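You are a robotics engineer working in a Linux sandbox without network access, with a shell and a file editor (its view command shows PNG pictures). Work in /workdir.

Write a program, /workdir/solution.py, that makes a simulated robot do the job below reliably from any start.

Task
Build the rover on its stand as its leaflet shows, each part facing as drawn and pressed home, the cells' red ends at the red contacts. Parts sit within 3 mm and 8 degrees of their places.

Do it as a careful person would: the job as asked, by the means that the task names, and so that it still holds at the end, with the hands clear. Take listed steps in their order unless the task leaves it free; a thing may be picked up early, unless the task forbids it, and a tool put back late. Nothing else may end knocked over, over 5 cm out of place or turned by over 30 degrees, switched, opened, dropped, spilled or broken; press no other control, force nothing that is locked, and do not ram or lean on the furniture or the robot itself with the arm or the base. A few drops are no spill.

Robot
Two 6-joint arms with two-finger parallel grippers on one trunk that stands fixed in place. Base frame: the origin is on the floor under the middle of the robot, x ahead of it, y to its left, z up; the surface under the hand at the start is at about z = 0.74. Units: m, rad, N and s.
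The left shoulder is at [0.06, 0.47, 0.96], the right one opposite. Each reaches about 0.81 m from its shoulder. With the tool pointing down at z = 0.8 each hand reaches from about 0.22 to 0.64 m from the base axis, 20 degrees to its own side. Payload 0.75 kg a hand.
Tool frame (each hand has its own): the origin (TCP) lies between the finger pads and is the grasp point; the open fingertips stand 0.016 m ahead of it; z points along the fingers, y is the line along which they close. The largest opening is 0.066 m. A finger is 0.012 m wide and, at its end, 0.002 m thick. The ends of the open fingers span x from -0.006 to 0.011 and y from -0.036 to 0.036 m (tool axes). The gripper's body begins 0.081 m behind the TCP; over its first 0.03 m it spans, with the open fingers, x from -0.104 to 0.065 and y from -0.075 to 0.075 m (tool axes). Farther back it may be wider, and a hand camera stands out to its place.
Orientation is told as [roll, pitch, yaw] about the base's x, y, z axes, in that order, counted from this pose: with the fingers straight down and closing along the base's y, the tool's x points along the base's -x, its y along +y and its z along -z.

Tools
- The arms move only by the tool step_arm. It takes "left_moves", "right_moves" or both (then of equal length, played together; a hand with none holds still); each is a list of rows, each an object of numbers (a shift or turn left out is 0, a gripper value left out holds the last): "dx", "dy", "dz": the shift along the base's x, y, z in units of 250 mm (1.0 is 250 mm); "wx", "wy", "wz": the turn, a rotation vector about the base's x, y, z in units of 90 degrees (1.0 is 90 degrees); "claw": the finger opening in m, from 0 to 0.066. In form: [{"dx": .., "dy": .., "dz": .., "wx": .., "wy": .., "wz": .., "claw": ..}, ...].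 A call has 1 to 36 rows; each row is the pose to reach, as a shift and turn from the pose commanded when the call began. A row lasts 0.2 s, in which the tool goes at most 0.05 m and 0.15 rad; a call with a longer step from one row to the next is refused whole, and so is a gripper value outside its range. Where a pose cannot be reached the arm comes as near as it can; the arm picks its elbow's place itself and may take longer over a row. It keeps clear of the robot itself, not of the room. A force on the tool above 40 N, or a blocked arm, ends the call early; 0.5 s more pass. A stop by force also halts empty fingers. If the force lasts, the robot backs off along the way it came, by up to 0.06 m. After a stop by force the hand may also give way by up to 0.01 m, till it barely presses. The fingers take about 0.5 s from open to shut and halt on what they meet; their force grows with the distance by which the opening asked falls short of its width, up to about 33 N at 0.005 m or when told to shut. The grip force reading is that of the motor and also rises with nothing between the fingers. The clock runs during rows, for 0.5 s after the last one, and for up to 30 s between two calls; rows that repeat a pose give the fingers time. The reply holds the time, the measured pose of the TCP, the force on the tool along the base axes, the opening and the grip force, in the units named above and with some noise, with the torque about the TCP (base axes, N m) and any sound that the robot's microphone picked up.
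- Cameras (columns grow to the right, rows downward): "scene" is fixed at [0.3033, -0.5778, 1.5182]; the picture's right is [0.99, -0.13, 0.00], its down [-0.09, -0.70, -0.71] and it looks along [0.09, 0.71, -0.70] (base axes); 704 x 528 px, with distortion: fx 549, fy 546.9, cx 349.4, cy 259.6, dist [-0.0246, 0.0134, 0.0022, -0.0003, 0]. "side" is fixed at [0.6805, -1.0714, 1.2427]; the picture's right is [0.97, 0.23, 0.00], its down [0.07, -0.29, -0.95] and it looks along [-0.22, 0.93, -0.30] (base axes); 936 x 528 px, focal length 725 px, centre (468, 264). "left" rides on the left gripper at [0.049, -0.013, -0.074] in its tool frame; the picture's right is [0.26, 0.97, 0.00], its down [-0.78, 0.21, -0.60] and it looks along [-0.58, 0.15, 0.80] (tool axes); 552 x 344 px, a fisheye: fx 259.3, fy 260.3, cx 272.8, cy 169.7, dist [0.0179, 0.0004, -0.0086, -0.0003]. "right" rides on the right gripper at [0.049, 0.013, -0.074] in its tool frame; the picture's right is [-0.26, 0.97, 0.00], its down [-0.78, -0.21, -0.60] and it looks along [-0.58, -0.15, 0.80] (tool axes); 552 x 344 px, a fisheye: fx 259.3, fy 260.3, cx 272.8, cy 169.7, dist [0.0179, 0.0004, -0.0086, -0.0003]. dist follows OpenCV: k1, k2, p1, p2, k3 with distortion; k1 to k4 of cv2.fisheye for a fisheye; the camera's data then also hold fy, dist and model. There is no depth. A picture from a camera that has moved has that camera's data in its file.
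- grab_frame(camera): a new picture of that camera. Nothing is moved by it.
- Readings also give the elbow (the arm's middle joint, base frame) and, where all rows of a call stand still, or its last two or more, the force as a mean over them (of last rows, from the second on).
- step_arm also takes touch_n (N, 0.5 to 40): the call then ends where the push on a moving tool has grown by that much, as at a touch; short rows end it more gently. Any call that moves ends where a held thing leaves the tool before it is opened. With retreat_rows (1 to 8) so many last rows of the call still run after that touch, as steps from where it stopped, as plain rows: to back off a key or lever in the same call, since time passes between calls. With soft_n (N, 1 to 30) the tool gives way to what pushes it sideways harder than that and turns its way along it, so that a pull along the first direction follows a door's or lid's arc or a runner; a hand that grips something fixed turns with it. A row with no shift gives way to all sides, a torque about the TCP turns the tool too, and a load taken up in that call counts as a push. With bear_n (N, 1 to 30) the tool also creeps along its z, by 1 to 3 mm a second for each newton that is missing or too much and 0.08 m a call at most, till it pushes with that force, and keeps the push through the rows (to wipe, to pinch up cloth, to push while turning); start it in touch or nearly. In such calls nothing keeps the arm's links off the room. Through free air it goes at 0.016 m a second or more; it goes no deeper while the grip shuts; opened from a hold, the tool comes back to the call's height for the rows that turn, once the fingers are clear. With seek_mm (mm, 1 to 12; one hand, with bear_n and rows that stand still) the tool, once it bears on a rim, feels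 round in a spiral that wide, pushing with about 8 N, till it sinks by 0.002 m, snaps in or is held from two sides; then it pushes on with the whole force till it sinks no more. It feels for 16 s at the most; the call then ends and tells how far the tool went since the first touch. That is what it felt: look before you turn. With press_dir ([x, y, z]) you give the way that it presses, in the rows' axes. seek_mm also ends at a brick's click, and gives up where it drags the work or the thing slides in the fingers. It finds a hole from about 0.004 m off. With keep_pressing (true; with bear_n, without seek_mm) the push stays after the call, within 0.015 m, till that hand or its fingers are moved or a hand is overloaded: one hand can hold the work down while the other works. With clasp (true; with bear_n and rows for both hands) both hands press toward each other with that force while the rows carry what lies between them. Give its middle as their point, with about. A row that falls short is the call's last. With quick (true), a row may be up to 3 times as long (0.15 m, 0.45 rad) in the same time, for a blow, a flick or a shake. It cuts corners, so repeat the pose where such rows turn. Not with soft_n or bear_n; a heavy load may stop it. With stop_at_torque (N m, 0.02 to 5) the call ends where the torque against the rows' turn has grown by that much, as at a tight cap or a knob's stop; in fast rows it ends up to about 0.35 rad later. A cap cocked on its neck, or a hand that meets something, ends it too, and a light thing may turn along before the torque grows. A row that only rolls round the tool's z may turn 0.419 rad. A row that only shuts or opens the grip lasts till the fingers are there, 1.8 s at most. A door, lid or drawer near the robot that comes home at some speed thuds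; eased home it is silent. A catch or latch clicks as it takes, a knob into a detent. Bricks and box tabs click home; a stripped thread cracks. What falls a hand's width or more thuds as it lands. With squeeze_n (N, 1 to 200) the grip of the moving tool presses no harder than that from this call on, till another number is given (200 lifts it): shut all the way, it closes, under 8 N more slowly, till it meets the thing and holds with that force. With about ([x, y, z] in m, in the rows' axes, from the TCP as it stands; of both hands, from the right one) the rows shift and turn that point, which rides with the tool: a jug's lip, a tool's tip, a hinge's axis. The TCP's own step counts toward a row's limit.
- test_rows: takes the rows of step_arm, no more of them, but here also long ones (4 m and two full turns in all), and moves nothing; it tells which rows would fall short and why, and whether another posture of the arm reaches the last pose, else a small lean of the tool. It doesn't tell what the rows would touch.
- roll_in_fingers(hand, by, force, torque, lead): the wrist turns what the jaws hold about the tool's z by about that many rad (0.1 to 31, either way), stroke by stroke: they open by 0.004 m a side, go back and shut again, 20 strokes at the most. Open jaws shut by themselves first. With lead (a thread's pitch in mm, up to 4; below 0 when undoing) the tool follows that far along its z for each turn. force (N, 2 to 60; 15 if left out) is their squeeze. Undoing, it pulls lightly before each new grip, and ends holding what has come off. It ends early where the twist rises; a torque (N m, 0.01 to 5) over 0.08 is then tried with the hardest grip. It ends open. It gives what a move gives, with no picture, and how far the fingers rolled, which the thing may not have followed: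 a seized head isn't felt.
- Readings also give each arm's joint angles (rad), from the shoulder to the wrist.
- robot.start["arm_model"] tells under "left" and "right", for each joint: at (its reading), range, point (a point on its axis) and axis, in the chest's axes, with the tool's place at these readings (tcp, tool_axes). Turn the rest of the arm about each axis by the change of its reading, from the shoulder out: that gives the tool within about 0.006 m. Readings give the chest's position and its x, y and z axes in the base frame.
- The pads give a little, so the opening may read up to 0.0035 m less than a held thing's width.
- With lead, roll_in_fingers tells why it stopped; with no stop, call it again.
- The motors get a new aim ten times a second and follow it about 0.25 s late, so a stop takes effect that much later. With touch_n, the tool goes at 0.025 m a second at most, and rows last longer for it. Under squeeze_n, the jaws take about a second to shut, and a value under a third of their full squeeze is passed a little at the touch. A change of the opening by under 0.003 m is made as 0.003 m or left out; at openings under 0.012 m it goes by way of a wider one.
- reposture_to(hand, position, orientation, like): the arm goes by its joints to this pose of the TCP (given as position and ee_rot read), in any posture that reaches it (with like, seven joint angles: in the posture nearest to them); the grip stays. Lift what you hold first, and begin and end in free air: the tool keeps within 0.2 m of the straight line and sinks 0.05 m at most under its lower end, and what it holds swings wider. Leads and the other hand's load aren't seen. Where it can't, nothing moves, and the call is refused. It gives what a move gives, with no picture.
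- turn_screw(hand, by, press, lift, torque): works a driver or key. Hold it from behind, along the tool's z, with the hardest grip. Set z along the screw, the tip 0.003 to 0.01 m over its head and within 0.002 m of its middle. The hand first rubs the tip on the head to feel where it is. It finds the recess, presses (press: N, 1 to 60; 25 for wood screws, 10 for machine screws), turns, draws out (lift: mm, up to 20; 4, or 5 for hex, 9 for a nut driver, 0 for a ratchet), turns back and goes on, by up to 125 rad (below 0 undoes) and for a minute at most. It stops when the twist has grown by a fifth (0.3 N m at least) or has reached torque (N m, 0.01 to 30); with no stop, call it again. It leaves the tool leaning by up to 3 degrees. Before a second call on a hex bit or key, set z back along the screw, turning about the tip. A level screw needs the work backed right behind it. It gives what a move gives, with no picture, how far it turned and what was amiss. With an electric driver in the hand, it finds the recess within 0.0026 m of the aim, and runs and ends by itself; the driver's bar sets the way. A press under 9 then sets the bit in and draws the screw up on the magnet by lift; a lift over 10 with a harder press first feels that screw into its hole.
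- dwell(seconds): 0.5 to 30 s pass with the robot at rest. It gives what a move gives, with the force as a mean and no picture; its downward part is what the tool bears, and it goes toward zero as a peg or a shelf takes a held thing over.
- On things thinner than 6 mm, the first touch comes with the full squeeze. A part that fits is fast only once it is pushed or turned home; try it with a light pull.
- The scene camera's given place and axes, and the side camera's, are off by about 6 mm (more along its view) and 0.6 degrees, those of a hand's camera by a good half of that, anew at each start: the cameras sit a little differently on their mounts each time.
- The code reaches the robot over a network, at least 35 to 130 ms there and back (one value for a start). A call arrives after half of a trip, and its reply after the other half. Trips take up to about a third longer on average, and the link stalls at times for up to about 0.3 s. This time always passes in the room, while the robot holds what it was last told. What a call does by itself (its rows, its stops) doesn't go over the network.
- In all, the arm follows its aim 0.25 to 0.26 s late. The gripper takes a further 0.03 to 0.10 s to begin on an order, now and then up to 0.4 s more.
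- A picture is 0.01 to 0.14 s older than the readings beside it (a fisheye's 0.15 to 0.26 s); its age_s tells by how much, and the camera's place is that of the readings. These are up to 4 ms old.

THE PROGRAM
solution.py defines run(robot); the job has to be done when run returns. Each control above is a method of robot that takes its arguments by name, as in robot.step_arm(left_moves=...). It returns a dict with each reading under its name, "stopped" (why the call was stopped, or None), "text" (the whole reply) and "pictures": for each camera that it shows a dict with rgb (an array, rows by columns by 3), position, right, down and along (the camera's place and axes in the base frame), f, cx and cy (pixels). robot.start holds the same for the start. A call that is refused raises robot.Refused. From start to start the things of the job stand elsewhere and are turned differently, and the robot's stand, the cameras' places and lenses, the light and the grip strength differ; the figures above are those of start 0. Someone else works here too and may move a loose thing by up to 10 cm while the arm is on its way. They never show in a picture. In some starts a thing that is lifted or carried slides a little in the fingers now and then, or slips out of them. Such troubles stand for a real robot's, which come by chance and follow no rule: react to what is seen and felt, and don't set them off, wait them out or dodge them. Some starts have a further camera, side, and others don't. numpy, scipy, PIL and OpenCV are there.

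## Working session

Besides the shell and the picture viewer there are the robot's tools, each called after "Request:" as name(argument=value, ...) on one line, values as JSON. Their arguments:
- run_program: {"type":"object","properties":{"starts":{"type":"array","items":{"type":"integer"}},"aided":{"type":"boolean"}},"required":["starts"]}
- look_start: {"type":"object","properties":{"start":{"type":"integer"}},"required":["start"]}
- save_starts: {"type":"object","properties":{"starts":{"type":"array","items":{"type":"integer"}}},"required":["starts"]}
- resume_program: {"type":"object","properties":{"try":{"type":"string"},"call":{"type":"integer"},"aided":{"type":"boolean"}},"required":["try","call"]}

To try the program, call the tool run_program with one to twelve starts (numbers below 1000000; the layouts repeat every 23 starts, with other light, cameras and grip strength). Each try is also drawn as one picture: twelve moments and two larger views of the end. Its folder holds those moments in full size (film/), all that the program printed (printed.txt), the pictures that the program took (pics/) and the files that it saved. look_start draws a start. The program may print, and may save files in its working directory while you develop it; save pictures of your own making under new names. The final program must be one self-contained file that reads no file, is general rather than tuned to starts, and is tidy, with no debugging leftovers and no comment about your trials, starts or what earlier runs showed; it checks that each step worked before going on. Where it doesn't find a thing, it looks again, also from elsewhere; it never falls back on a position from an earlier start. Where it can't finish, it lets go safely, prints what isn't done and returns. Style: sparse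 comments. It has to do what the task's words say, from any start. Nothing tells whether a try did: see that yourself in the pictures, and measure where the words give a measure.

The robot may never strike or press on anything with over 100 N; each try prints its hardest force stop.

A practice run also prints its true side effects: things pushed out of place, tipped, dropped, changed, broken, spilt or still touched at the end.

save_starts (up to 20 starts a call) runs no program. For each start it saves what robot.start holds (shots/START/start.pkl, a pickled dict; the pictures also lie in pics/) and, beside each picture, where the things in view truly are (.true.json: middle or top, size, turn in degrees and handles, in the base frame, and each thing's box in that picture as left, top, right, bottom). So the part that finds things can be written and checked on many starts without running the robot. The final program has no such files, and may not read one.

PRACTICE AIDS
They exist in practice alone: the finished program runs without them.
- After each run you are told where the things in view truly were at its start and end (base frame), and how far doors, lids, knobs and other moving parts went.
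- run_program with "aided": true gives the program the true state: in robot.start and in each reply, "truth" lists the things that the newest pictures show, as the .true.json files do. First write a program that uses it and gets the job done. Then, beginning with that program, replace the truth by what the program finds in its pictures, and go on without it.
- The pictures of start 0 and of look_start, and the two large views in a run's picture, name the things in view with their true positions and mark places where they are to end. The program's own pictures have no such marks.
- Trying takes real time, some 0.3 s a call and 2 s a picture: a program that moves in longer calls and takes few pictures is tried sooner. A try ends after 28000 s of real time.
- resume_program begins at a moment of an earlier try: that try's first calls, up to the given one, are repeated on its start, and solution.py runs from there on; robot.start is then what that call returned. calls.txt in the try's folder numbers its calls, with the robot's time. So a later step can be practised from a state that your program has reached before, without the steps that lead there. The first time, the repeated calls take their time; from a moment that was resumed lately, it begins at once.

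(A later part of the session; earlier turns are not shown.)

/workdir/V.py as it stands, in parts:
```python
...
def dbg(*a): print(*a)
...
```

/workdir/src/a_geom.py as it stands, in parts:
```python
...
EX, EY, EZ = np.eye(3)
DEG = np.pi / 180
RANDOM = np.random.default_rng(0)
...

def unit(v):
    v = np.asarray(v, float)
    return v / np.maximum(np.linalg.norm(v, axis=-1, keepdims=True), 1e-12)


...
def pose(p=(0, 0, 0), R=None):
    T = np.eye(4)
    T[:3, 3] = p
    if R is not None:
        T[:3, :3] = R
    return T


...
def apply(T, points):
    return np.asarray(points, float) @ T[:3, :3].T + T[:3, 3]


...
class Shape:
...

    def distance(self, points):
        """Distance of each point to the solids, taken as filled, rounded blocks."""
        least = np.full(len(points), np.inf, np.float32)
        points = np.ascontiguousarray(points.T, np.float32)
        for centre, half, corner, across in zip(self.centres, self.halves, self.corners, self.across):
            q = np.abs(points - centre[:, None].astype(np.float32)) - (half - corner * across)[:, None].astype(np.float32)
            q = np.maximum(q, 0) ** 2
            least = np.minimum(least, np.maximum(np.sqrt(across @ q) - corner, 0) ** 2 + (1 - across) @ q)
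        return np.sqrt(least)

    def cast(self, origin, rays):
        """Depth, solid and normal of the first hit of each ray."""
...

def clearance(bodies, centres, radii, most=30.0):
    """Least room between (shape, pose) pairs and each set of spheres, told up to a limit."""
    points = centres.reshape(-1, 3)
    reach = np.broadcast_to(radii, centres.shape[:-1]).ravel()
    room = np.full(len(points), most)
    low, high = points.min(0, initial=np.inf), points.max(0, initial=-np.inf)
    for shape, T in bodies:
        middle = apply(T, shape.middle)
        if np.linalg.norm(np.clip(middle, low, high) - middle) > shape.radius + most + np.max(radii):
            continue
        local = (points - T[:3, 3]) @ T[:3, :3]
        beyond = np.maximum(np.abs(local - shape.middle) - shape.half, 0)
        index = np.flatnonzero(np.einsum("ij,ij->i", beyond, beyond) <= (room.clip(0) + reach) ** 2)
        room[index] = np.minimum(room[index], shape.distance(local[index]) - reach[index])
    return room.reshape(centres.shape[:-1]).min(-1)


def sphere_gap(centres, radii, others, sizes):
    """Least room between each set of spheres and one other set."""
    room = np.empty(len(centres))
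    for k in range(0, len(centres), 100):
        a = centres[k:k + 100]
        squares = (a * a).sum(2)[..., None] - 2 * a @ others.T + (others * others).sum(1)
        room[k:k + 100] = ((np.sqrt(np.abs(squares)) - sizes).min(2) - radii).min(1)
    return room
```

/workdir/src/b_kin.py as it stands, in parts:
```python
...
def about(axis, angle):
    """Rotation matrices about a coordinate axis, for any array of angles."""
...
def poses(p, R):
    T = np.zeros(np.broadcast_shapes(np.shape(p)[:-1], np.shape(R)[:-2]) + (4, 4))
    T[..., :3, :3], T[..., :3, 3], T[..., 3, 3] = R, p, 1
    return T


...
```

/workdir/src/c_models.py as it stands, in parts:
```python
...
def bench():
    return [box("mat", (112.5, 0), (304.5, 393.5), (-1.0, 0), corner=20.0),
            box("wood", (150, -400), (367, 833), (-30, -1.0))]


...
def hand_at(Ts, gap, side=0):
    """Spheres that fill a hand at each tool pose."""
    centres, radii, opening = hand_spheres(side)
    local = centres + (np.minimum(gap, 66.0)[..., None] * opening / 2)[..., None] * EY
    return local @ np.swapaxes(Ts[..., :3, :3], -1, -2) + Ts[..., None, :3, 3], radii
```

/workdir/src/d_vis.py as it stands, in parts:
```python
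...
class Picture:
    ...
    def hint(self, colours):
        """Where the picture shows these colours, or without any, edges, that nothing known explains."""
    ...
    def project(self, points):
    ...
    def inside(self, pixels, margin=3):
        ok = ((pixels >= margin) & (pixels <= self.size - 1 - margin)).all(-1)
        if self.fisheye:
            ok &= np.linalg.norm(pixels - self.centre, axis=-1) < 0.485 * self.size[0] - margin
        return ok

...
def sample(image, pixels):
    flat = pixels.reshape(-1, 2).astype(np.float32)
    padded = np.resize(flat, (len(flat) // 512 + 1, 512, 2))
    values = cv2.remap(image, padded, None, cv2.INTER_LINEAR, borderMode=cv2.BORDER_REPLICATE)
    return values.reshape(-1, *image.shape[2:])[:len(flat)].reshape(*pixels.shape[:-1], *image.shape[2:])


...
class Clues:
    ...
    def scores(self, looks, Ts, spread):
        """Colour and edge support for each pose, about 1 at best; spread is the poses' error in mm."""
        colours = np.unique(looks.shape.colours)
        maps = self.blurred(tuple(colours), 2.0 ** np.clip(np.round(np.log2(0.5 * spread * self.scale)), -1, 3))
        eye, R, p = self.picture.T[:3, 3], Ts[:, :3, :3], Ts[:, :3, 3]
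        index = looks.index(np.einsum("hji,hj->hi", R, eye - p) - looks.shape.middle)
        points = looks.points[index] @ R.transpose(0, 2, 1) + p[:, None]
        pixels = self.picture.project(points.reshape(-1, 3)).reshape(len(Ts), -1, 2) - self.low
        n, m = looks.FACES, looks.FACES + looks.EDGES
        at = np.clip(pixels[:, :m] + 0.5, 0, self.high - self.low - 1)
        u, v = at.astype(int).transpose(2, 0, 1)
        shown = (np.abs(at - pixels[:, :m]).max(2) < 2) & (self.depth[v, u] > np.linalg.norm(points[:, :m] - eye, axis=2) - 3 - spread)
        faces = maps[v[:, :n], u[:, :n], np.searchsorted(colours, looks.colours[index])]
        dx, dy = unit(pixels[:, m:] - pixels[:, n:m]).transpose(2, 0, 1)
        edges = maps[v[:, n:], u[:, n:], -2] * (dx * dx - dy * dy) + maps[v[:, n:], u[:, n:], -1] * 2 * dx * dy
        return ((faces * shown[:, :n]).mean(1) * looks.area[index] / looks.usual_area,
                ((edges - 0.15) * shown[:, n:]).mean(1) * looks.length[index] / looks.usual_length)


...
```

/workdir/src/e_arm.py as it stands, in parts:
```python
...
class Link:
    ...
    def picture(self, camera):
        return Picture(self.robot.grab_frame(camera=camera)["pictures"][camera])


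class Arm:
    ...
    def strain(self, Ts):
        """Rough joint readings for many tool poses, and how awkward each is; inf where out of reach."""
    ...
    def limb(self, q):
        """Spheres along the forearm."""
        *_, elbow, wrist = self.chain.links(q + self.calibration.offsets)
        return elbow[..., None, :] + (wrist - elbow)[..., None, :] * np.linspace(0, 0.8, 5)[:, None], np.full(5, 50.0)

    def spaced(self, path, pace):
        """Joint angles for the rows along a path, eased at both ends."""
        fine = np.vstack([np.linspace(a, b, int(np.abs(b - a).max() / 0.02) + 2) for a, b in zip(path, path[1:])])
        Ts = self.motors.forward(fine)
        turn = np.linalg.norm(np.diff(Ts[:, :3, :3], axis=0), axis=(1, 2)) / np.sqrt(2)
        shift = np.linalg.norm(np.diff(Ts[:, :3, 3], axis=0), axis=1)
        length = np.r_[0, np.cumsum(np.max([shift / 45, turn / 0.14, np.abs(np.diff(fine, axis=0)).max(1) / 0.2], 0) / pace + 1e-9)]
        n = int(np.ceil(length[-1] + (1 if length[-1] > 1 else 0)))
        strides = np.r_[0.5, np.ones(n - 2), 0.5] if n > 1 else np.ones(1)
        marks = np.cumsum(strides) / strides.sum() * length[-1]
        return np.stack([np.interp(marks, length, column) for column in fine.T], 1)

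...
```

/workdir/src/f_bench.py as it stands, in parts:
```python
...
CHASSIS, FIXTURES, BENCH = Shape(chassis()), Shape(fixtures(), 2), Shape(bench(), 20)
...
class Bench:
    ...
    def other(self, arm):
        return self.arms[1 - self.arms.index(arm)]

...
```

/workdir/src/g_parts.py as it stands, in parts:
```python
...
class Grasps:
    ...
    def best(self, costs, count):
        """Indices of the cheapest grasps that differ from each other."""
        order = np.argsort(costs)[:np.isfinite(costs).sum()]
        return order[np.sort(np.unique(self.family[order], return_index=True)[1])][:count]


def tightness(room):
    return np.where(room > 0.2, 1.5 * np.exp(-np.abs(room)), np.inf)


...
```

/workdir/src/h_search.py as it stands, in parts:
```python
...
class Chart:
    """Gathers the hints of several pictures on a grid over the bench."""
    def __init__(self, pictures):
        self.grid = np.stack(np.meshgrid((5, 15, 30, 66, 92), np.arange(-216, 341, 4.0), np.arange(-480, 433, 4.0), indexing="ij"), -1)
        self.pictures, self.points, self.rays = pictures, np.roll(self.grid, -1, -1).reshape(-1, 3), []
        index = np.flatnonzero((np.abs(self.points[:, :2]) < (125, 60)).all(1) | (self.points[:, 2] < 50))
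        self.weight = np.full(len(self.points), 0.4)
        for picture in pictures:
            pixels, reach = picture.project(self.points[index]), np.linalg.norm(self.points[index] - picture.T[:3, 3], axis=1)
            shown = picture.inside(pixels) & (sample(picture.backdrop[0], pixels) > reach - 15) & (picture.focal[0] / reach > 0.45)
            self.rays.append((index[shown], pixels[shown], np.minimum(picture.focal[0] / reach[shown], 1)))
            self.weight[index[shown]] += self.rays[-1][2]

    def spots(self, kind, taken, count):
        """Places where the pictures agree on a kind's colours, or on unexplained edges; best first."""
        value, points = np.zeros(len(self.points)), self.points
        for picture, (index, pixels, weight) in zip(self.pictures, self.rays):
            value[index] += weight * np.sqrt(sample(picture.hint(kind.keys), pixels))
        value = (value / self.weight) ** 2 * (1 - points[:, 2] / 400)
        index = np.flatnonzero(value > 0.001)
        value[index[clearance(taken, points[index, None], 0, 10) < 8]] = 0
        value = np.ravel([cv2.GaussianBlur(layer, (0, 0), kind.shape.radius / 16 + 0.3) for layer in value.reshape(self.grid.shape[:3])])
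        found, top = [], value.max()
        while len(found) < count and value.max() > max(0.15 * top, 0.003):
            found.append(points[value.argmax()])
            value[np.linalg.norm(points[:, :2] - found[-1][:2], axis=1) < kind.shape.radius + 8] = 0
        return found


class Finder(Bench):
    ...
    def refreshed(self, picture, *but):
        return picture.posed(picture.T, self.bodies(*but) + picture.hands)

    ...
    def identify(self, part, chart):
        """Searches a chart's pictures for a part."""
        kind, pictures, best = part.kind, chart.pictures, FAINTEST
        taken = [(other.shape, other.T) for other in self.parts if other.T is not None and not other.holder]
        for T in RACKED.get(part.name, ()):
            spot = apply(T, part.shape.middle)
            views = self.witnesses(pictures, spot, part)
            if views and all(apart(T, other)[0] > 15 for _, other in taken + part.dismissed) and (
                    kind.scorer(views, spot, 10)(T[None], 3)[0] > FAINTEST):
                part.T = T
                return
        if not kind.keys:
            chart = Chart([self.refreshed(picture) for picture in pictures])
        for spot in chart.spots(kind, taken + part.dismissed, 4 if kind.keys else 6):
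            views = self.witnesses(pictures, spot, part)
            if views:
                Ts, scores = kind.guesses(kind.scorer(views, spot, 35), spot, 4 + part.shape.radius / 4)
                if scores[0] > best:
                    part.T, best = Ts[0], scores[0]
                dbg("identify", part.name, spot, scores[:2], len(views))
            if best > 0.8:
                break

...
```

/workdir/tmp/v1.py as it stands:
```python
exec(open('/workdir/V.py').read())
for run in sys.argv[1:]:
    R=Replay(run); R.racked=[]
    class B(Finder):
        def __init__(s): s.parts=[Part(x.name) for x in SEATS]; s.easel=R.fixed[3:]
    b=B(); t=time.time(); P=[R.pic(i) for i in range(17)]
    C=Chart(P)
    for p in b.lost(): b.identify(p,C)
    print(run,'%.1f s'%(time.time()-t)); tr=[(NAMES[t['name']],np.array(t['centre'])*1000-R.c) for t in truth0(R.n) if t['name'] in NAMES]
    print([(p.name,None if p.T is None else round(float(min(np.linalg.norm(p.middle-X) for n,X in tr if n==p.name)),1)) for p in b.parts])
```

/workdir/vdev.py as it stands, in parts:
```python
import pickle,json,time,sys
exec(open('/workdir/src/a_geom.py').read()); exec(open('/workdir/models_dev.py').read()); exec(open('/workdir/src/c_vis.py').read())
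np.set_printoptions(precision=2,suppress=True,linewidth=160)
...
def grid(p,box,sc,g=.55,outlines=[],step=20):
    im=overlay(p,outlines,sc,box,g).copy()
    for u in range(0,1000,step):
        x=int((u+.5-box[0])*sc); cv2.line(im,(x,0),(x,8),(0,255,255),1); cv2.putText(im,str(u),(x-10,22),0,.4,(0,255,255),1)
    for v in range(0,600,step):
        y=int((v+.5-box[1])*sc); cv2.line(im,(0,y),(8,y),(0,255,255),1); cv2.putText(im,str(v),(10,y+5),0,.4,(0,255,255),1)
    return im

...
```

```bash
cd /workdir; python - <<'E'
s=open('src/h_search.py').read()
s=s.replace('''            value[index] += weight * np.sqrt(sample(picture.hint(kind.keys), pixels))
        value = (value / self.weight) ** 2 * (1 - points[:, 2] / 400)
        index = np.flatnonzero(value > 0.001)
        value[index[clearance(taken, points[index, None], 0, 10) < 8]] = 0
''','''            hint = picture.hint(kind.keys)
            for shape, T in taken:
                corners = picture.project(apply(T, shape.vertices))
                if picture.inside(corners).any() and np.ptp(corners, axis=0).max() < 400:
                    outline = cv2.convexHull(corners.round().astype(np.int32))
                    cv2.polylines(cv2.fillConvexPoly(hint, outline, 0), [outline], True, 0, 7)
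            value[index] += weight * np.sqrt(sample(hint, pixels))
        value = (value / self.weight) ** 2 * (1 - points[:, 2] / 400)
''')
s=s.replace('''        if not kind.keys:
            chart = Chart([self.refreshed(picture) for picture in pictures])
        for spot in chart.spots(kind, taken + part.dismissed, 4 if kind.keys else 6):''','''        for spot in chart.spots(kind, taken + part.dismissed, 6):''')
s=s.replace("np.arange(-480, 433, 4.0)","np.arange(-464, 433, 4.0)")
s=s.replace('''        self.grid = np.stack(np.meshgrid((5, 15, 30, 66, 92), np.arange(-216, 341, 4.0), np.arange(-464, 433, 4.0), indexing="ij"), -1)
        self.pictures, self.points, self.rays = pictures, np.roll(self.grid, -1, -1).reshape(-1, 3), []
''','''        z, x, y = np.meshgrid((5, 15, 30, 66, 92), np.arange(-216, 341, 4.0), np.arange(-464, 433, 4.0), indexing="ij")
        self.pictures, self.points, self.size, self.rays = pictures, np.c_[x.ravel(), y.ravel(), z.ravel()], z.shape, []
''').replace("value.reshape(self.grid.shape[:3])","value.reshape(self.size)")
open('src/h_search.py','w').write(s)
s=open('src/d_vis.py').read()
s=s.replace('''        shown = (np.abs(at - pixels[:, :m]).max(2) < 2) & (self.depth[v, u] > np.linalg.norm(points[:, :m] - eye, axis=2) - 3 - spread)
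''','''        shown = (length(at - pixels[:, :m]) < 2) & (self.depth[v, u] > length(points[:, :m] - eye) - 3 - spread)
''')
open('src/d_vis.py','w').write(s)
s=open('src/a_geom.py').read()
s=s.replace('''def unit(v):
    v = np.asarray(v, float)
    return v / np.maximum(np.linalg.norm(v, axis=-1, keepdims=True), 1e-12)
''','''def length(v):
    return np.sqrt(np.einsum("...i,...i->...", v, v))


def unit(v):
    v = np.asarray(v, float)
    return v / np.maximum(length(v), 1e-12)[..., None]
''')
s=s.replace('''        least = np.full(len(points), np.inf, np.float32)
        points = np.ascontiguousarray(points.T, np.float32)
        for centre, half, corner, across in zip(self.centres, self.halves, self.corners, self.across):
            q = np.abs(points - centre[:, None].astype(np.float32)) - (half - corner * across)[:, None].astype(np.float32)
            q = np.maximum(q, 0) ** 2
            least = np.minimum(least, np.maximum(np.sqrt(across @ q) - corner, 0) ** 2 + (1 - across) @ q)
        return np.sqrt(least)
''','''        least = np.full(len(points), np.inf, np.float32)
        points = np.ascontiguousarray(points.T, np.float32)
        near = length(np.clip(self.centres, points.min(1), points.max(1)) - self.centres) < self.radii + most
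        for centre, half, corner, across in zip(self.centres[near], self.halves[near], self.corners[near], self.across[near]):
            q = np.abs(points - centre[:, None].astype(np.float32)) - (half - corner * across)[:, None].astype(np.float32)
            q = np.maximum(q, 0) ** 2
            least = np.minimum(least, np.maximum(np.sqrt(across @ q) - corner, 0) ** 2 + (1 - across) @ q)
        return np.sqrt(least)
''').replace('''    def distance(self, points):
        """Distance of each point to the solids, taken as filled, rounded blocks."""''','''    def distance(self, points, most):
        """Distance of each point to the solids, taken as filled, rounded blocks; told up to a limit."""''')
i=s.index('def clearance('); j=s.index('def sphere_gap')
s=s[:i]+'''def clearance(bodies, centres, radii, most=30.0):
    """Least room between (shape, pose) pairs and each set of spheres, told up to a limit."""
    least = np.full(len(centres), float(most))
    for group in (radii > 12, radii <= 12):
        sets = np.flatnonzero(least > -10)
        if not group.any() or not len(sets):
            continue
        points, reach = centres[sets][:, group].reshape(-1, 3), np.tile(radii[group], len(sets))
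        room, low, high = np.full(len(points), float(most)), points.T.copy().min(1), points.T.copy().max(1)
        for shape, T in bodies:
            middle, half = apply(T, shape.middle), np.abs(T[:3, :3]) @ shape.half
            if length(np.maximum(np.abs(np.clip(middle, low, high) - middle) - half, 0)) > most + radii[group].max():
                continue
            local = (points - T[:3, 3]) @ T[:3, :3]
            index = np.flatnonzero(length(np.maximum(np.abs(local - shape.middle) - shape.half, 0)) <= room.clip(0) + reach)
            if len(index):
                room[index] = np.minimum(room[index], shape.distance(local[index], most + reach[index].max()) - reach[index])
        least[sets] = np.minimum(least[sets], room.reshape(len(sets), -1).min(1))
    return least


'''+s[j:]
open('src/a_geom.py','w').write(s)
s=open('src/e_arm.py').read()
s=s.replace("length = np.r_[0, np.cumsum(np.max([shift","way = np.r_[0, np.cumsum(np.max([shift").replace("n = int(np.ceil(length[-1] + (1 if length[-1] > 1 else 0)))","n = int(np.ceil(way[-1] + (1 if way[-1] > 1 else 0)))").replace("strides.sum() * length[-1]","strides.sum() * way[-1]").replace("np.interp(marks, length, column)","np.interp(marks, way, column)")
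open('src/e_arm.py','w').write(s)
E
cat > src/i_plan.py <<'E'


# ---------------------------------------------------------------- planning

HANDOVER, RELAY, SKEW = 6.0, 5.0, 0.14
OPEN, RELEASE, STANDOFF = 9.0, 4.0, 35.0
BACK = pose((0, 0, -STANDOFF))


def hardship(arm, Ts, widths, opening, obstacles, also=()):
    """How awkward and how tight each tool pose is; inf where it, or it shifted in these ways, can't be taken."""
    shape = Ts.shape[:-2]
    Ts, widths = Ts.reshape(-1, 4, 4), np.broadcast_to(widths, shape).ravel()
    index = np.flatnonzero(Ts[:, 2, 3] - 110 * Ts[:, 2, 2] > 25)
    cost, q = np.full(len(Ts), np.inf), np.zeros((len(Ts), 6))
    q[index], cost[index] = arm.strain(Ts[index])
    for shift in also:
        index = np.flatnonzero(np.isfinite(cost))
        cost[index] += 0.2 * arm.strain(poses(Ts[index, :3, 3] + shift, Ts[index, :3, :3]))[1]
    room = np.full(len(Ts), 5.0)
    for spheres in (lambda k: arm.limb(q[k]), lambda k: hand_at(Ts[k], widths[k] + opening, arm.side), lambda k: hand_at(Ts[k], widths[k], arm.side)):
        index = np.flatnonzero(np.isfinite(cost) & (room > 0))
        for k in np.array_split(index, len(index) // 3000 + 1):
            room[k] = np.minimum(room[k], clearance(obstacles, *spheres(k), 5))
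    return (cost + tightness(room)).reshape(shape)


def skewed(Ts, skew):
    """Tool poses turned about their pads, by angles about the vertical and about the level line across the jaws."""
    R = about(2, np.full(Ts.shape[:-2], skew[0] * DEG))
    if skew[1]:
        across = unit(np.cross(Ts[..., :3, 1], EZ)).reshape(-1, 3)
        R = R @ Rotation.from_rotvec(across * skew[1] * DEG).as_matrix().reshape(R.shape)
    R = R @ Ts[..., :3, :3]
    return poses(Ts[..., :3, :3] @ PAD + Ts[..., :3, 3] - R @ PAD, R)


class Plan:
    """What each grasp of a part costs each arm on the way to a seat, regrasps included."""

    def __init__(self, bench, part, seat):
        self.bench, self.part, self.seat = bench, part, seat
        self.kind, self.grasps = part.kind, part.kind.grasps
        self.values = {arm: self.seating(arm, self.grasps.Ts, self.grasps.widths).min(1) for arm in bench.arms}
        self.sweeps = 0

    def seating(self, arm, Gs, widths):
        """The cost of seating the part with each grasp, in each of its like poses."""
        seat = self.seat
        Ts = seat.T @ self.kind.symmetries @ Gs[:, None]
        lever = np.cross(Ts[..., :3, :3] @ PAD + Ts[..., :3, 3] - seat.T[:3, 3], seat.push)
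        lean = np.arccos(np.clip(Ts[..., :3, 2] @ seat.push, -1, 1))
        cost = 0.1 * np.abs((lever * Ts[..., :3, 1]).sum(-1)) + 0.04 * length(lever) + (lean / (48 * DEG)) ** 2
        return cost + hardship(arm, Ts, widths[:, None], RELEASE, self.bench.obstacles(self.part), [-(seat.depth + 25) * seat.push])

    def worth(self, arm):
        return self.values[arm] + self.grasps.costs

    def takers(self, arm, G, width):
        """Grasps with which the other arm could take the part over: costs, indices and poses in the part's frame."""
        taker, grasps, symmetries = self.bench.other(arm), self.grasps, self.kind.symmetries
        index = grasps.best(self.worth(taker), 600 // len(symmetries))
        index = np.union1d(index, np.argsort(self.worth(taker))[:600 // len(symmetries)])
        Gs, index = (symmetries @ grasps.Ts[index, None]).reshape(-1, 4, 4), index.repeat(len(symmetries))
        facing = Gs[:, :3, 2] @ G[:3, 2]
        cost = HANDOVER + self.worth(taker)[index] + 1.5 * (1 + facing) ** 2
        keep = np.flatnonzero(np.isfinite(cost) & (facing < 0.3))
        keep = keep[np.argsort(cost[keep])[:250]]
        mine, sizes = hand_at(np.array([G, G]), np.array([width - 2, width + RELEASE]), arm.side)
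        room = sphere_gap(*hand_at(Gs[keep], grasps.widths[index[keep]] + OPEN / 2, taker.side), mine.reshape(-1, 3), np.tile(sizes, 2) + 2)
        cost = cost[keep] + tightness(room / 3)
        order = np.argsort(cost)[:np.isfinite(cost).sum()]
        return cost[order], index[keep[order]], Gs[keep[order]]

    def lying_value(self):
        return RELAY + min((self.worth(arm) + self.grasps.laying).min() for arm in self.values)

    def sweep(self, favourites):
        """Allows for one more regrasp."""
        lying, updates = self.lying_value(), {}
        for arm, values in self.values.items():
            updates[arm] = np.minimum(values, lying + self.grasps.laying)
            spread = self.grasps.best(self.grasps.costs + self.grasps.laying, 24)
            for k in np.union1d(self.grasps.best(favourites[arm], 24), spread):
                if updates[arm][k] > HANDOVER + self.worth(self.bench.other(arm)).min():
                    updates[arm][k] = self.takers(arm, self.grasps.Ts[k], self.grasps.widths[k])[0].min(initial=updates[arm][k])
        self.values, self.sweeps = updates, self.sweeps + 1

    def picking(self, arm, T, index, skew=(0, 0)):
        """Tool poses that take the part from pose T with these grasps, and their costs."""
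        Ts = skewed(T @ self.kind.symmetries @ self.grasps.Ts[index, None], skew)
        cost = hardship(arm, Ts, self.grasps.widths[index, None], OPEN + 0.3 * np.abs(skew).sum(), self.bench.obstacles(self.part), [25 * EZ])
        return Ts, cost + 1 + Ts[..., 2, 2] + SKEW * np.abs(skew) @ (1, 1.5)

    def clear_way(self, arm, T, width):
        Ts = np.array([T @ pose((0, 0, -STANDOFF * k)) for k in (0.3, 0.6, 1)])
        return np.isfinite(hardship(arm, Ts, width, OPEN, self.bench.obstacles(self.part))).all()

    def picks(self):
        """The ways to pick the part up, best first: arm, grasp, its like pose and its skew."""
        everything, found = np.arange(len(self.grasps.Ts)), []
        for skews in ([(0, 0)], [(15, 0), (-15, 0), (0, 12), (0, -12)], [(a, b) for a in (-30, 0, 30) for b in (-24, 0, 24) if a or b]):
            if min((cost.min() for *_, cost in found), default=np.inf) > 2.5:
                found += [(arm, skew, self.picking(arm, self.part.T, everything, skew)[1]) for arm in self.values for skew in skews]
        favourites = {arm: np.min([cost.min(1) for other, _, cost in found if other is arm], 0) + self.grasps.costs for arm in self.values}
        least = min(favourites[arm].min() for arm in self.values) + min(self.worth(arm).min() for arm in self.values)
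        while self.sweeps < 3 and min((favourites[arm] + self.values[arm]).min() for arm in self.values) > least + RELAY * (self.sweeps + 1) + 3 * self.sweeps:
            self.sweep(favourites)
        ways = []
        for arm, skew, cost in found:
            total = cost.min(1) + self.worth(arm)
            ways += [(total[k], arm, k, cost[k].argmin(), skew) for k in self.grasps.best(total, 12)]
        for total, arm, k, like, skew in sorted(ways, key=lambda way: way[0]):
            G = self.kind.symmetries[like] @ self.grasps.Ts[k]
            if self.clear_way(arm, skewed(self.part.T @ G, skew), self.grasps.widths[k]):
                dbg("pick", self.part.name, arm.name, "total %.1f value %.1f" % (total, self.values[arm][k]), "sweeps", self.sweeps, skew, self.grasps.widths[k], G[:3, 2], apply(G, PAD))
                yield arm, G, self.grasps.widths[k], skew

    def meetings(self, arm, G, width):
        """Poses of the part in the air at which the other arm can take it, with that arm's grasp; best first."""
        taker, obstacles, found = self.bench.other(arm), self.bench.obstacles(self.part), []
        costs, index, Gs = self.takers(arm, G, width)
        middle = (arm.chain.shoulder + taker.chain.shoulder) / 2 * (1, 1, 0)
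        Ts = poses(middle + RANDOM.uniform((230, -200, 70), (380, 200, 260), (6000, 3)), Rotation.random(6000, random_state=RANDOM).as_matrix())
        Ts = Ts @ pose(-apply(G, PAD))
        own = arm.strain(Ts @ G)[1] + (Ts @ G)[:, 2, 3] / 200
        Ts, own = Ts[np.isfinite(own)], own[np.isfinite(own)]
        for k in np.sort(np.unique(self.grasps.family[index], return_index=True)[1])[:6]:
            wide = self.grasps.widths[index[k]]
            cost = costs[k] + own + taker.strain(Ts @ Gs[k])[1] + taker.strain(Ts @ Gs[k] @ BACK)[1]
            some = np.argsort(cost)[:min(60, np.isfinite(cost).sum())]
            for hand, grasp, gap in ((arm, G, width), (taker, Gs[k], wide)):
                centres, radii = hand_at(Ts[some] @ grasp, gap + OPEN, hand.side)
                cost[some] += tightness(clearance(obstacles, centres, radii + 25) / 10) + hardship(hand, Ts[some] @ grasp @ BACK, gap, OPEN, obstacles)
            found += [(cost[j], Ts[j], Gs[k], wide) for j in some if np.isfinite(cost[j])]
        return sorted(found, key=lambda way: way[0])

    def relays(self, arm, G, width):
        """Poses on the mat in which to leave the part for a better grasp, with their costs; best first."""
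        kind, obstacles = self.kind, self.bench.obstacles(self.part)
        spots = RANDOM.uniform((-175, -370, 0), (250, 370, 0), (900, 3))
        others = [body for body in obstacles if body[0] is not BENCH]
        spots = spots[clearance(others, spots[:, None] + 5 * EZ, np.ones(1), 80) > self.part.shape.radius + 8]
        Ts = poses(spots[RANDOM.integers(len(spots), size=3000)], about(2, RANDOM.uniform(0, 2 * np.pi, 3000))) @ kind.lying
        Ts = Ts @ kind.symmetries[RANDOM.integers(len(kind.symmetries), size=len(Ts))]
        cost = hardship(arm, Ts @ G, width, OPEN, obstacles, [40 * EZ])
        Ts, cost = Ts[np.isfinite(cost)][:300], cost[np.isfinite(cost)][:300]
        onward = np.full(len(Ts), np.inf)
        for taker in self.values:
            index = self.grasps.best(self.worth(taker) + self.grasps.laying, 12)
            tools = Ts[:, None, None] @ kind.symmetries @ self.grasps.Ts[index, None]
            rough = taker.strain(tools)[1] + 2 * (1 + tools[..., 2, 2]) + np.where(tools[..., 2, 2] < -0.6, 0, np.inf)
            rough = (rough.min(2) + self.worth(taker)[index]).min(1, initial=np.inf)
            for j in np.argsort(cost + rough)[:min(12, np.isfinite(rough).sum())]:
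                onward[j] = min(onward[j], (self.picking(taker, Ts[j], index)[1].min(1) + self.worth(taker)[index]).min())
        cost = RELAY + cost + onward
        return [(cost[j], Ts[j]) for j in np.argsort(cost)[:np.isfinite(cost).sum()] if self.clear_way(arm, Ts[j] @ G, width)]
E
OMP_NUM_THREADS=1 python tmp/v1.py 010_start4 010_start20 | cut -c1-330
```

```text
identify computer [-112.  244.    5.] [1.57 1.3 ] 4
identify bumper [ -52. -160.   15.] [1.49 1.34] 4
identify motor board [ 244. -308.    5.] [0.83 0.77] 4
identify range sensor [ -48. -280.   15.] [1.34 1.23] 4
identify fuse [   4. -368.    5.] [1.79 1.6 ] 4
identify heat sink [ 20. 156.   5.] [1.54 1.38] 4
identify lamp [ 160. -268.   15.] [0.88 0.87] 4
identify lamp [ 104. -268.   15.] [0.81 0.68] 4
identify scanner [-116. -108.   30.] [1.15 1.14] 4
identify mast [ -84. -348.    5.] [1.02 0.98] 4
010_start4 12.6 s
[('cell', 1.4), ('cell', 1.4), ('fuse', 2.4), ('lamp', 2.0), ('lamp', 1.7), ('computer', 4.1), ('heat sink', 1.6), ('motor board', 2.7), ('scanner', 1.4), ('bumper', 1.7), ('range sensor', 2.2), ('mast', 1.8), ('wheel', 1.3), ('wheel', 1.3), ('wheel', 1.3), ('wheel', 1.3)]
identify computer [-48. 348.   5.] [1.74 1.16] 4
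identify bumper [108. -60.  15.] [1.78 1.66] 4
identify motor board [ 32. 136.  15.] [1.15 0.67] 4
identify range sensor [  28. -292.   15.] [1.23 1.15] 4
identify fuse [-164.  -92.    5.] [1.54 1.53] 4
identify heat sink [  44. -100.    5.] [1.39 1.35] 4
identify lamp [ 232. -284.   15.] [0.98 0.72] 4
identify lamp [-188. -136.    5.] [0.81 0.79] 4
identify scanner [180. 404.   5.] [0.37 0.06] 4
identify scanner [-156.   84.   15.] [0.73 0.59] 4
identify scanner [220. 408.   5.] [0.58 0.55] 4
identify scanner [ 104. -232.    5.] [0.15 0.12] 4
identify scanner [ 104. -300.    5.] [0.17 0.15] 4
identify scanner [-104. -216.    5.] [-0.15 -0.16] 4
identify mast [ -64. -108.    5.] [1.   0.88] 4
010_start20 9.8 s
[('cell', 1.4), ('cell', 1.4), ('fuse', 1.8), ('lamp', 2.8), ('lamp', 1.0), ('computer', 5.5), ('heat sink', 4.2), ('motor board', 2.2), ('scanner', 2.0), ('bumper', 1.4), ('range sensor', 1.3), ('mast', 0.9), ('wheel', 1.3), ('wheel', 1.3), ('wheel', 1.3), ('wheel', 1.3)]
```

```bash
cd /workdir; ls; wc -l src/*.py; cat build.py; cat src/a_geom.py src/b_kin.py
```

```text
BA.py
V.py
body.py
build.py
dev.py
lib.py
models_dev.py
pics
runs
shots
solution.py
src
start0
t_data.py
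tmp
vdev.py
  256 src/a_geom.py
   20 src/a_zcolours.py
   72 src/b_kin.py
  167 src/c_models.py
  369 src/d_vis.py
  225 src/e_arm.py
  258 src/f_bench.py
  187 src/g_parts.py
  153 src/h_search.py
  157 src/i_plan.py
 1864 total
import sys,glob
def source(): return ''.join(open(f).read() for f in sorted(glob.glob('/workdir/src/*.py')))
if __name__=='__main__':
    s=source()
    for f in sys.argv[1:]: s+='\n\n'+open(f).read()
    open('/workdir/solution.py','w').write(s); compile(s,'solution.py','exec'); print(len(s.split('\n')),'lines')
import copy
import functools
import itertools

import cv2
import numpy as np
from scipy.spatial import ConvexHull
from scipy.spatial.transform import Rotation

# Lengths are in millimetres; a pose is a 4 x 4 matrix.
EX, EY, EZ = np.eye(3)
DEG = np.pi / 180
RANDOM = np.random.default_rng(0)


# ---------------------------------------------------------------- poses

def length(v):
    return np.sqrt(np.einsum("...i,...i->...", v, v))


def unit(v):
    v = np.asarray(v, float)
    return v / np.maximum(length(v), 1e-12)[..., None]


def rot(vector):
    return cv2.Rodrigues(np.asarray(vector, float))[0]


def rotvec(R):
    return Rotation.from_matrix(R[:3, :3]).as_rotvec()


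def pose(p=(0, 0, 0), R=None):
    T = np.eye(4)
    T[:3, 3] = p
    if R is not None:
        T[:3, :3] = R
    return T


def inv(T):
    return pose(-T[:3, :3].T @ T[:3, 3], T[:3, :3].T)


def apply(T, points):
    return np.asarray(points, float) @ T[:3, :3].T + T[:3, 3]


def shifted(T, by):
    return pose(T[:3, 3] + by, T[:3, :3])


def nudged(T, step):
    """T shifted by step[:3] and turned about its own origin by step[3:]."""
    return pose(T[:3, 3] + step[:3], rot(step[3:]) @ T[:3, :3])


def between(A, B):
    """The step that nudges A to B."""
    return np.r_[B[:3, 3] - A[:3, 3], rotvec(B[:3, :3] @ A[:3, :3].T)]


def apart(A, B):
    step = between(A, B)
    return np.linalg.norm(step[:3]), np.linalg.norm(step[3:])


def swing(a, b):
    """The smallest rotation that takes direction a to b."""
    a, b = unit(a), unit(b)
    axis = np.cross(a, b)
    if np.linalg.norm(axis) < 1e-9:
        axis = np.cross(a, EX if abs(a[0]) < 0.9 else EY)
    return rot(unit(axis) * np.arccos(np.clip(a @ b, -1, 1)))


# ---------------------------------------------------------------- solids

def rectangle(hx, hy, corner=0.0):
    if not corner:
        return np.array([(hx, hy), (-hx, hy), (-hx, -hy), (hx, -hy)], float)
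    a = np.linspace(0, np.pi / 2, 5)
    arc = np.c_[hx - corner + corner * np.cos(a), hy - corner + corner * np.sin(a)]
    return np.vstack([arc * s for s in ((1, 1), (-1, 1), (-1, -1), (1, -1))])


def circle(r):
    n = 12 if r < 3.2 else 20 if r < 12 else 32
    a = np.arange(n) * 2 * np.pi / n
    return np.c_[np.cos(a), np.sin(a)] * r * (1 + (np.pi / n) ** 2 / 3)


def loft(rings, at, axis):
    points = np.vstack([np.c_[ring + at, np.full(len(ring), h)] for ring, h in rings])
    return points[:, {"z": [0, 1, 2], "y": [0, 2, 1], "x": [2, 0, 1]}[axis]]


def box(colour, at, half, span, wall=0.0, corner=0.0, axis="z"):
    """A block, or with a wall a socket; at and half are across the axis."""
    outer = loft([(rectangle(*half, corner), h) for h in span], at, axis)
    hole = loft([(rectangle(half[0] - wall, half[1] - wall), h) for h in span], at, axis) if wall else None
    return colour, outer, hole, corner, axis


def rod(colour, at, profile, bore=0.0, axis="z"):
    """A turned piece; profile lists (radius, height)."""
    outer = loft([(circle(r), h) for r, h in profile], at, axis)
    hole = loft([(circle(bore), h) for _, h in (profile[0], profile[-1])], at, axis) if bore else None
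    return colour, outer, hole, max(r for r, _ in profile), axis


def hull(points):
    """Planes of the convex hull, and its edges as (vertex, vertex, plane, plane)."""
    h = ConvexHull(points)
    planes, face = np.unique(np.round(h.equations, 4) + 0.0, axis=0, return_inverse=True)
    face = face.ravel()
    edges = [(*np.delete(h.simplices[i], k), face[i], face[j])
             for i in range(len(face)) for k, j in enumerate(h.neighbors[i])
             if i < j and planes[face[i], :3] @ planes[face[j], :3] < 0.9999]
    return planes, np.array(edges)


class Shape:
    """Convex solids, some with a hole through them, and points along their edges."""

    def __init__(self, solids, spacing=1.0):
        self.solids, self.colours, rows, vertices = [], [], [], []
        for colour, outer, hole, _, _ in solids:
            planes, bore = None, None
            for points in (outer, hole):
                if points is None:
                    continue
                found, edges = hull(points)
                base = sum(map(len, vertices))
                vertices.append(points)
                for i, j, a, b in edges:
                    n = max(1, int(np.linalg.norm(points[i] - points[j]) / spacing))
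                    rows += [(base + i, base + j, (k + 0.5) / n, *found[a, :3], *found[b, :3], len(self.solids))
                             for k in range(n)]
                if points is outer:
                    planes = found
                else:
                    bore = found[np.abs(found[:, :3] @ unit(hole[len(hole) // 2] - hole[0])) < 0.5]
            self.solids.append((planes, bore, outer))
            self.colours.append(COLOUR_NAMES.index(colour))
        self.colours = np.array(self.colours)
        self.centres = np.array([(v.min(0) + v.max(0)) / 2 for _, _, v in self.solids])
        self.halves = np.array([np.ptp(v, axis=0) / 2 for _, _, v in self.solids])
        self.radii = np.array([np.linalg.norm(v - c, axis=1).max() for (_, _, v), c in zip(self.solids, self.centres)])
        self.corners = np.array([solid[3] for solid in solids], np.float32)
        self.across = np.array([[a != solid[4] for a in "xyz"] for solid in solids], np.float32)
        self.vertices = np.vstack(vertices)
        rows = np.array(rows)
        self.ends, self.share = rows[:, :2].astype(int), rows[:, 2:3]
        a, b = self.vertices[self.ends[:, 0]], self.vertices[self.ends[:, 1]]
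        self.points, self.tangents = a + (b - a) * self.share, unit(b - a)
        self.normals = rows[:, 3:9].reshape(-1, 2, 3)
        self.owner = rows[:, 9].astype(int)
        self.sharp = (self.normals[:, 0] * self.normals[:, 1]).sum(1) < 0.7
        self.spacing = spacing
        self.lot = (np.arange(len(rows)) * 0.618034) % 1
        self.middle = (self.vertices.min(0) + self.vertices.max(0)) / 2
        self.half = np.ptp(self.vertices, axis=0) / 2
        self.radius = np.linalg.norm(self.vertices - self.middle, axis=1).max()

    def distance(self, points, most):
        """Distance of each point to the solids, taken as filled, rounded blocks; told up to a limit."""
        least = np.full(len(points), np.inf, np.float32)
        points = np.ascontiguousarray(points.T, np.float32)
        near = length(np.clip(self.centres, points.min(1), points.max(1)) - self.centres) < self.radii + most
        for centre, half, corner, across in zip(self.centres[near], self.halves[near], self.corners[near], self.across[near]):
            q = np.abs(points - centre[:, None].astype(np.float32)) - (half - corner * across)[:, None].astype(np.float32)
            q = np.maximum(q, 0) ** 2
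            least = np.minimum(least, np.maximum(np.sqrt(across @ q) - corner, 0) ** 2 + (1 - across) @ q)
        return np.sqrt(least)

    def cast(self, origin, rays):
        """Depth, solid and normal of the first hit of each ray."""
        depth, which, normal = np.full(len(rays), np.inf), np.full(len(rays), -1), np.zeros((len(rays), 3))
        to = self.centres - origin
        along = to @ rays.T
        near = along > np.sqrt(np.maximum((to * to).sum(1) - self.radii ** 2, 0))[:, None] - 1e-6
        near[(to * to).sum(1) < self.radii ** 2] = True
        for k in np.flatnonzero(near.any(1)):
            index = np.flatnonzero(near[k])
            planes, bore, _ = self.solids[k]
            t0, n0, t1, _ = self.chord(planes, origin, rays[index])
            if bore is not None:
                h0, _, h1, n1 = self.chord(bore, origin, rays[index])
                within = (h0 < t0) & (t0 < h1)
                t0 = np.where(within, h1, t0)
                n0[within] = -n1[within]
            hit = (t0 < t1) & (t0 > 0) & (t0 < depth[index])
            index = index[hit]
            depth[index], which[index], normal[index] = t0[hit], k, n0[hit]
        return depth, which, normal

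    @staticmethod
    def chord(planes, origin, rays):
        slope = rays @ planes[:, :3].T
        slope[np.abs(slope) < 1e-9] = 1e-9
        t = -(planes[:, :3] @ origin + planes[:, 3]) / slope
        entry, leave = np.where(slope < 0, t, -np.inf), np.where(slope > 0, t, np.inf)
        i, j, row = entry.argmax(1), leave.argmin(1), np.arange(len(rays))
        return entry[row, i], planes[i, :3], leave[row, j], planes[j, :3]


def cast(bodies, origin, rays):
    """Depth, colour, normal and body of the first hit among (shape, pose) pairs."""
    n = len(rays)
    depth, colour, normal, body = np.full(n, np.inf), np.full(n, -1), np.zeros((n, 3)), np.full(n, -1)
    for k, (shape, T) in enumerate(bodies):
        R = T[:3, :3]
        to = apply(T, shape.middle) - origin
        reach = to @ to - shape.radius ** 2
        index = np.flatnonzero(rays @ to > np.sqrt(reach)) if reach > 0 else np.arange(n)
        if not len(index):
            continue
        d, which, nrm = shape.cast((origin - T[:3, 3]) @ R, rays[index] @ R)
        hit = d < depth[index]
        index = index[hit]
        depth[index], colour[index], normal[index], body[index] = d[hit], shape.colours[which[hit]], nrm[hit] @ R.T, k
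    return depth, colour, normal, body


def clearance(bodies, centres, radii, most=30.0):
    """Least room between (shape, pose) pairs and each set of spheres, told up to a limit."""
    least = np.full(len(centres), float(most))
    for group in (radii > 12, radii <= 12):
        sets = np.flatnonzero(least > -10)
        if not group.any() or not len(sets):
            continue
        points, reach = centres[sets][:, group].reshape(-1, 3), np.tile(radii[group], len(sets))
        room, low, high = np.full(len(points), float(most)), points.T.copy().min(1), points.T.copy().max(1)
        for shape, T in bodies:
            middle, half = apply(T, shape.middle), np.abs(T[:3, :3]) @ shape.half
            if length(np.maximum(np.abs(np.clip(middle, low, high) - middle) - half, 0)) > most + radii[group].max():
                continue
            local = (points - T[:3, 3]) @ T[:3, :3]
            index = np.flatnonzero(length(np.maximum(np.abs(local - shape.middle) - shape.half, 0)) <= room.clip(0) + reach)
            if len(index):
                room[index] = np.minimum(room[index], shape.distance(local[index], most + reach[index].max()) - reach[index])
        least[sets] = np.minimum(least[sets], room.reshape(len(sets), -1).min(1))
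    return least


def sphere_gap(centres, radii, others, sizes):
    """Least room between each set of spheres and one other set."""
    room = np.empty(len(centres))
    for k in range(0, len(centres), 100):
        a = centres[k:k + 100]
        squares = (a * a).sum(2)[..., None] - 2 * a @ others.T + (others * others).sum(1)
        room[k:k + 100] = ((np.sqrt(np.abs(squares)) - sizes).min(2) - radii).min(1)
    return room
# ---------------------------------------------------------------- kinematics

UPPER_ARM, FOREARM, HAND_LENGTH = np.array([59.6, 0, 300.0]), 300.0, 199.7
JOINT_RANGE = np.array([(-3.05, 3.05), (-1.81, 1.22), (0.04, 3.1), (-3.05, 3.05), (-1.83, 2.2), (-3.05, 3.05)])
TOOL_DOWN = np.diag([-1.0, 1, -1])


def about(axis, angle):
    """Rotation matrices about a coordinate axis, for any array of angles."""
    i, j = (axis + 1) % 3, (axis + 2) % 3
    R = np.zeros(np.shape(angle) + (3, 3))
    R[..., axis, axis] = 1
    R[..., i, i] = R[..., j, j] = np.cos(angle)
    R[..., j, i] = np.sin(angle)
    R[..., i, j] = -R[..., j, i]
    return R


def poses(p, R):
    T = np.zeros(np.broadcast_shapes(np.shape(p)[:-1], np.shape(R)[:-2]) + (4, 4))
    T[..., :3, :3], T[..., :3, 3], T[..., 3, 3] = R, p, 1
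    return T


class Chain:
    """One arm's six joints; side is -1 for the left arm and 1 for the right one."""

    def __init__(self, side, shoulder, heading=0.0):
        self.side, self.shoulder, self.heading = side, np.array(shoulder, float), heading

    def links(self, q):
        """Frames of the upper arm, forearm, wrist and tool; elbow and wrist points."""
        q = np.moveaxis(np.asarray(q, float), -1, 0)
        upper = about(2, self.side * q[0] + self.heading) @ about(1, q[1])
        fore = upper @ about(1, q[2])
        wrist = fore @ about(2, self.side * q[3]) @ about(1, q[4])
        elbow = self.shoulder + upper @ UPPER_ARM
        return upper, fore, wrist, wrist @ about(2, self.side * q[5]), elbow, elbow + fore[..., 2] * FOREARM

    def forward(self, q):
        *_, R, _, wrist = self.links(q)
        return poses(wrist + R[..., 2] * HAND_LENGTH, R)

    def solve(self, T):
        """Joint angles with the elbow up, and the distance from shoulder to wrist."""
        R = T[..., :3, :3]
        w = T[..., :3, 3] - R[..., 2] * HAND_LENGTH - self.shoulder
        reach, upper = np.linalg.norm(w, axis=-1), np.linalg.norm(UPPER_ARM)
        crank = np.arctan2(UPPER_ARM[0], UPPER_ARM[2])
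        bend = np.arccos(np.clip((reach ** 2 - upper ** 2 - FOREARM ** 2) / (2 * upper * FOREARM), -1, 1))
        waist = np.arctan2(w[..., 1], w[..., 0])
        lift = (np.arctan2(np.hypot(w[..., 0], w[..., 1]), w[..., 2]) - crank
                - np.arctan2(FOREARM * np.sin(bend), upper + FOREARM * np.cos(bend)))
        M = np.swapaxes(about(2, waist) @ about(1, lift + bend + crank), -1, -2) @ R
        q = [self.side * (waist - self.heading), lift, bend + crank, self.side * np.arctan2(M[..., 1, 2], M[..., 0, 2]),
             np.arccos(np.clip(M[..., 2, 2], -1, 1)), self.side * np.arctan2(M[..., 2, 1], -M[..., 2, 0])]
        return np.stack(q, -1), reach

    def jacobian(self, q):
        """How the tool is nudged by each joint."""
        upper, fore, wrist, R, elbow, centre = self.links(q)
        axes = np.array([self.side * EZ, upper[:, 1], upper[:, 1], self.side * fore[:, 2], wrist[:, 1], self.side * R[:, 2]])
        levers = centre + R[:, 2] * HAND_LENGTH - np.array([self.shoulder, self.shoulder, elbow, centre, centre, centre])
        return np.c_[np.cross(axes, levers), axes].T


def nominal_mount(side):
    along, right = unit([-0.5768, -0.1527 * side, 0.8025]), unit([-0.256 * side, 0.9667, 0])
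    down = unit(np.cross(along, right))
    return pose([48.7, 12.9 * side, -73.7], np.c_[np.cross(down, along), down, along])
```

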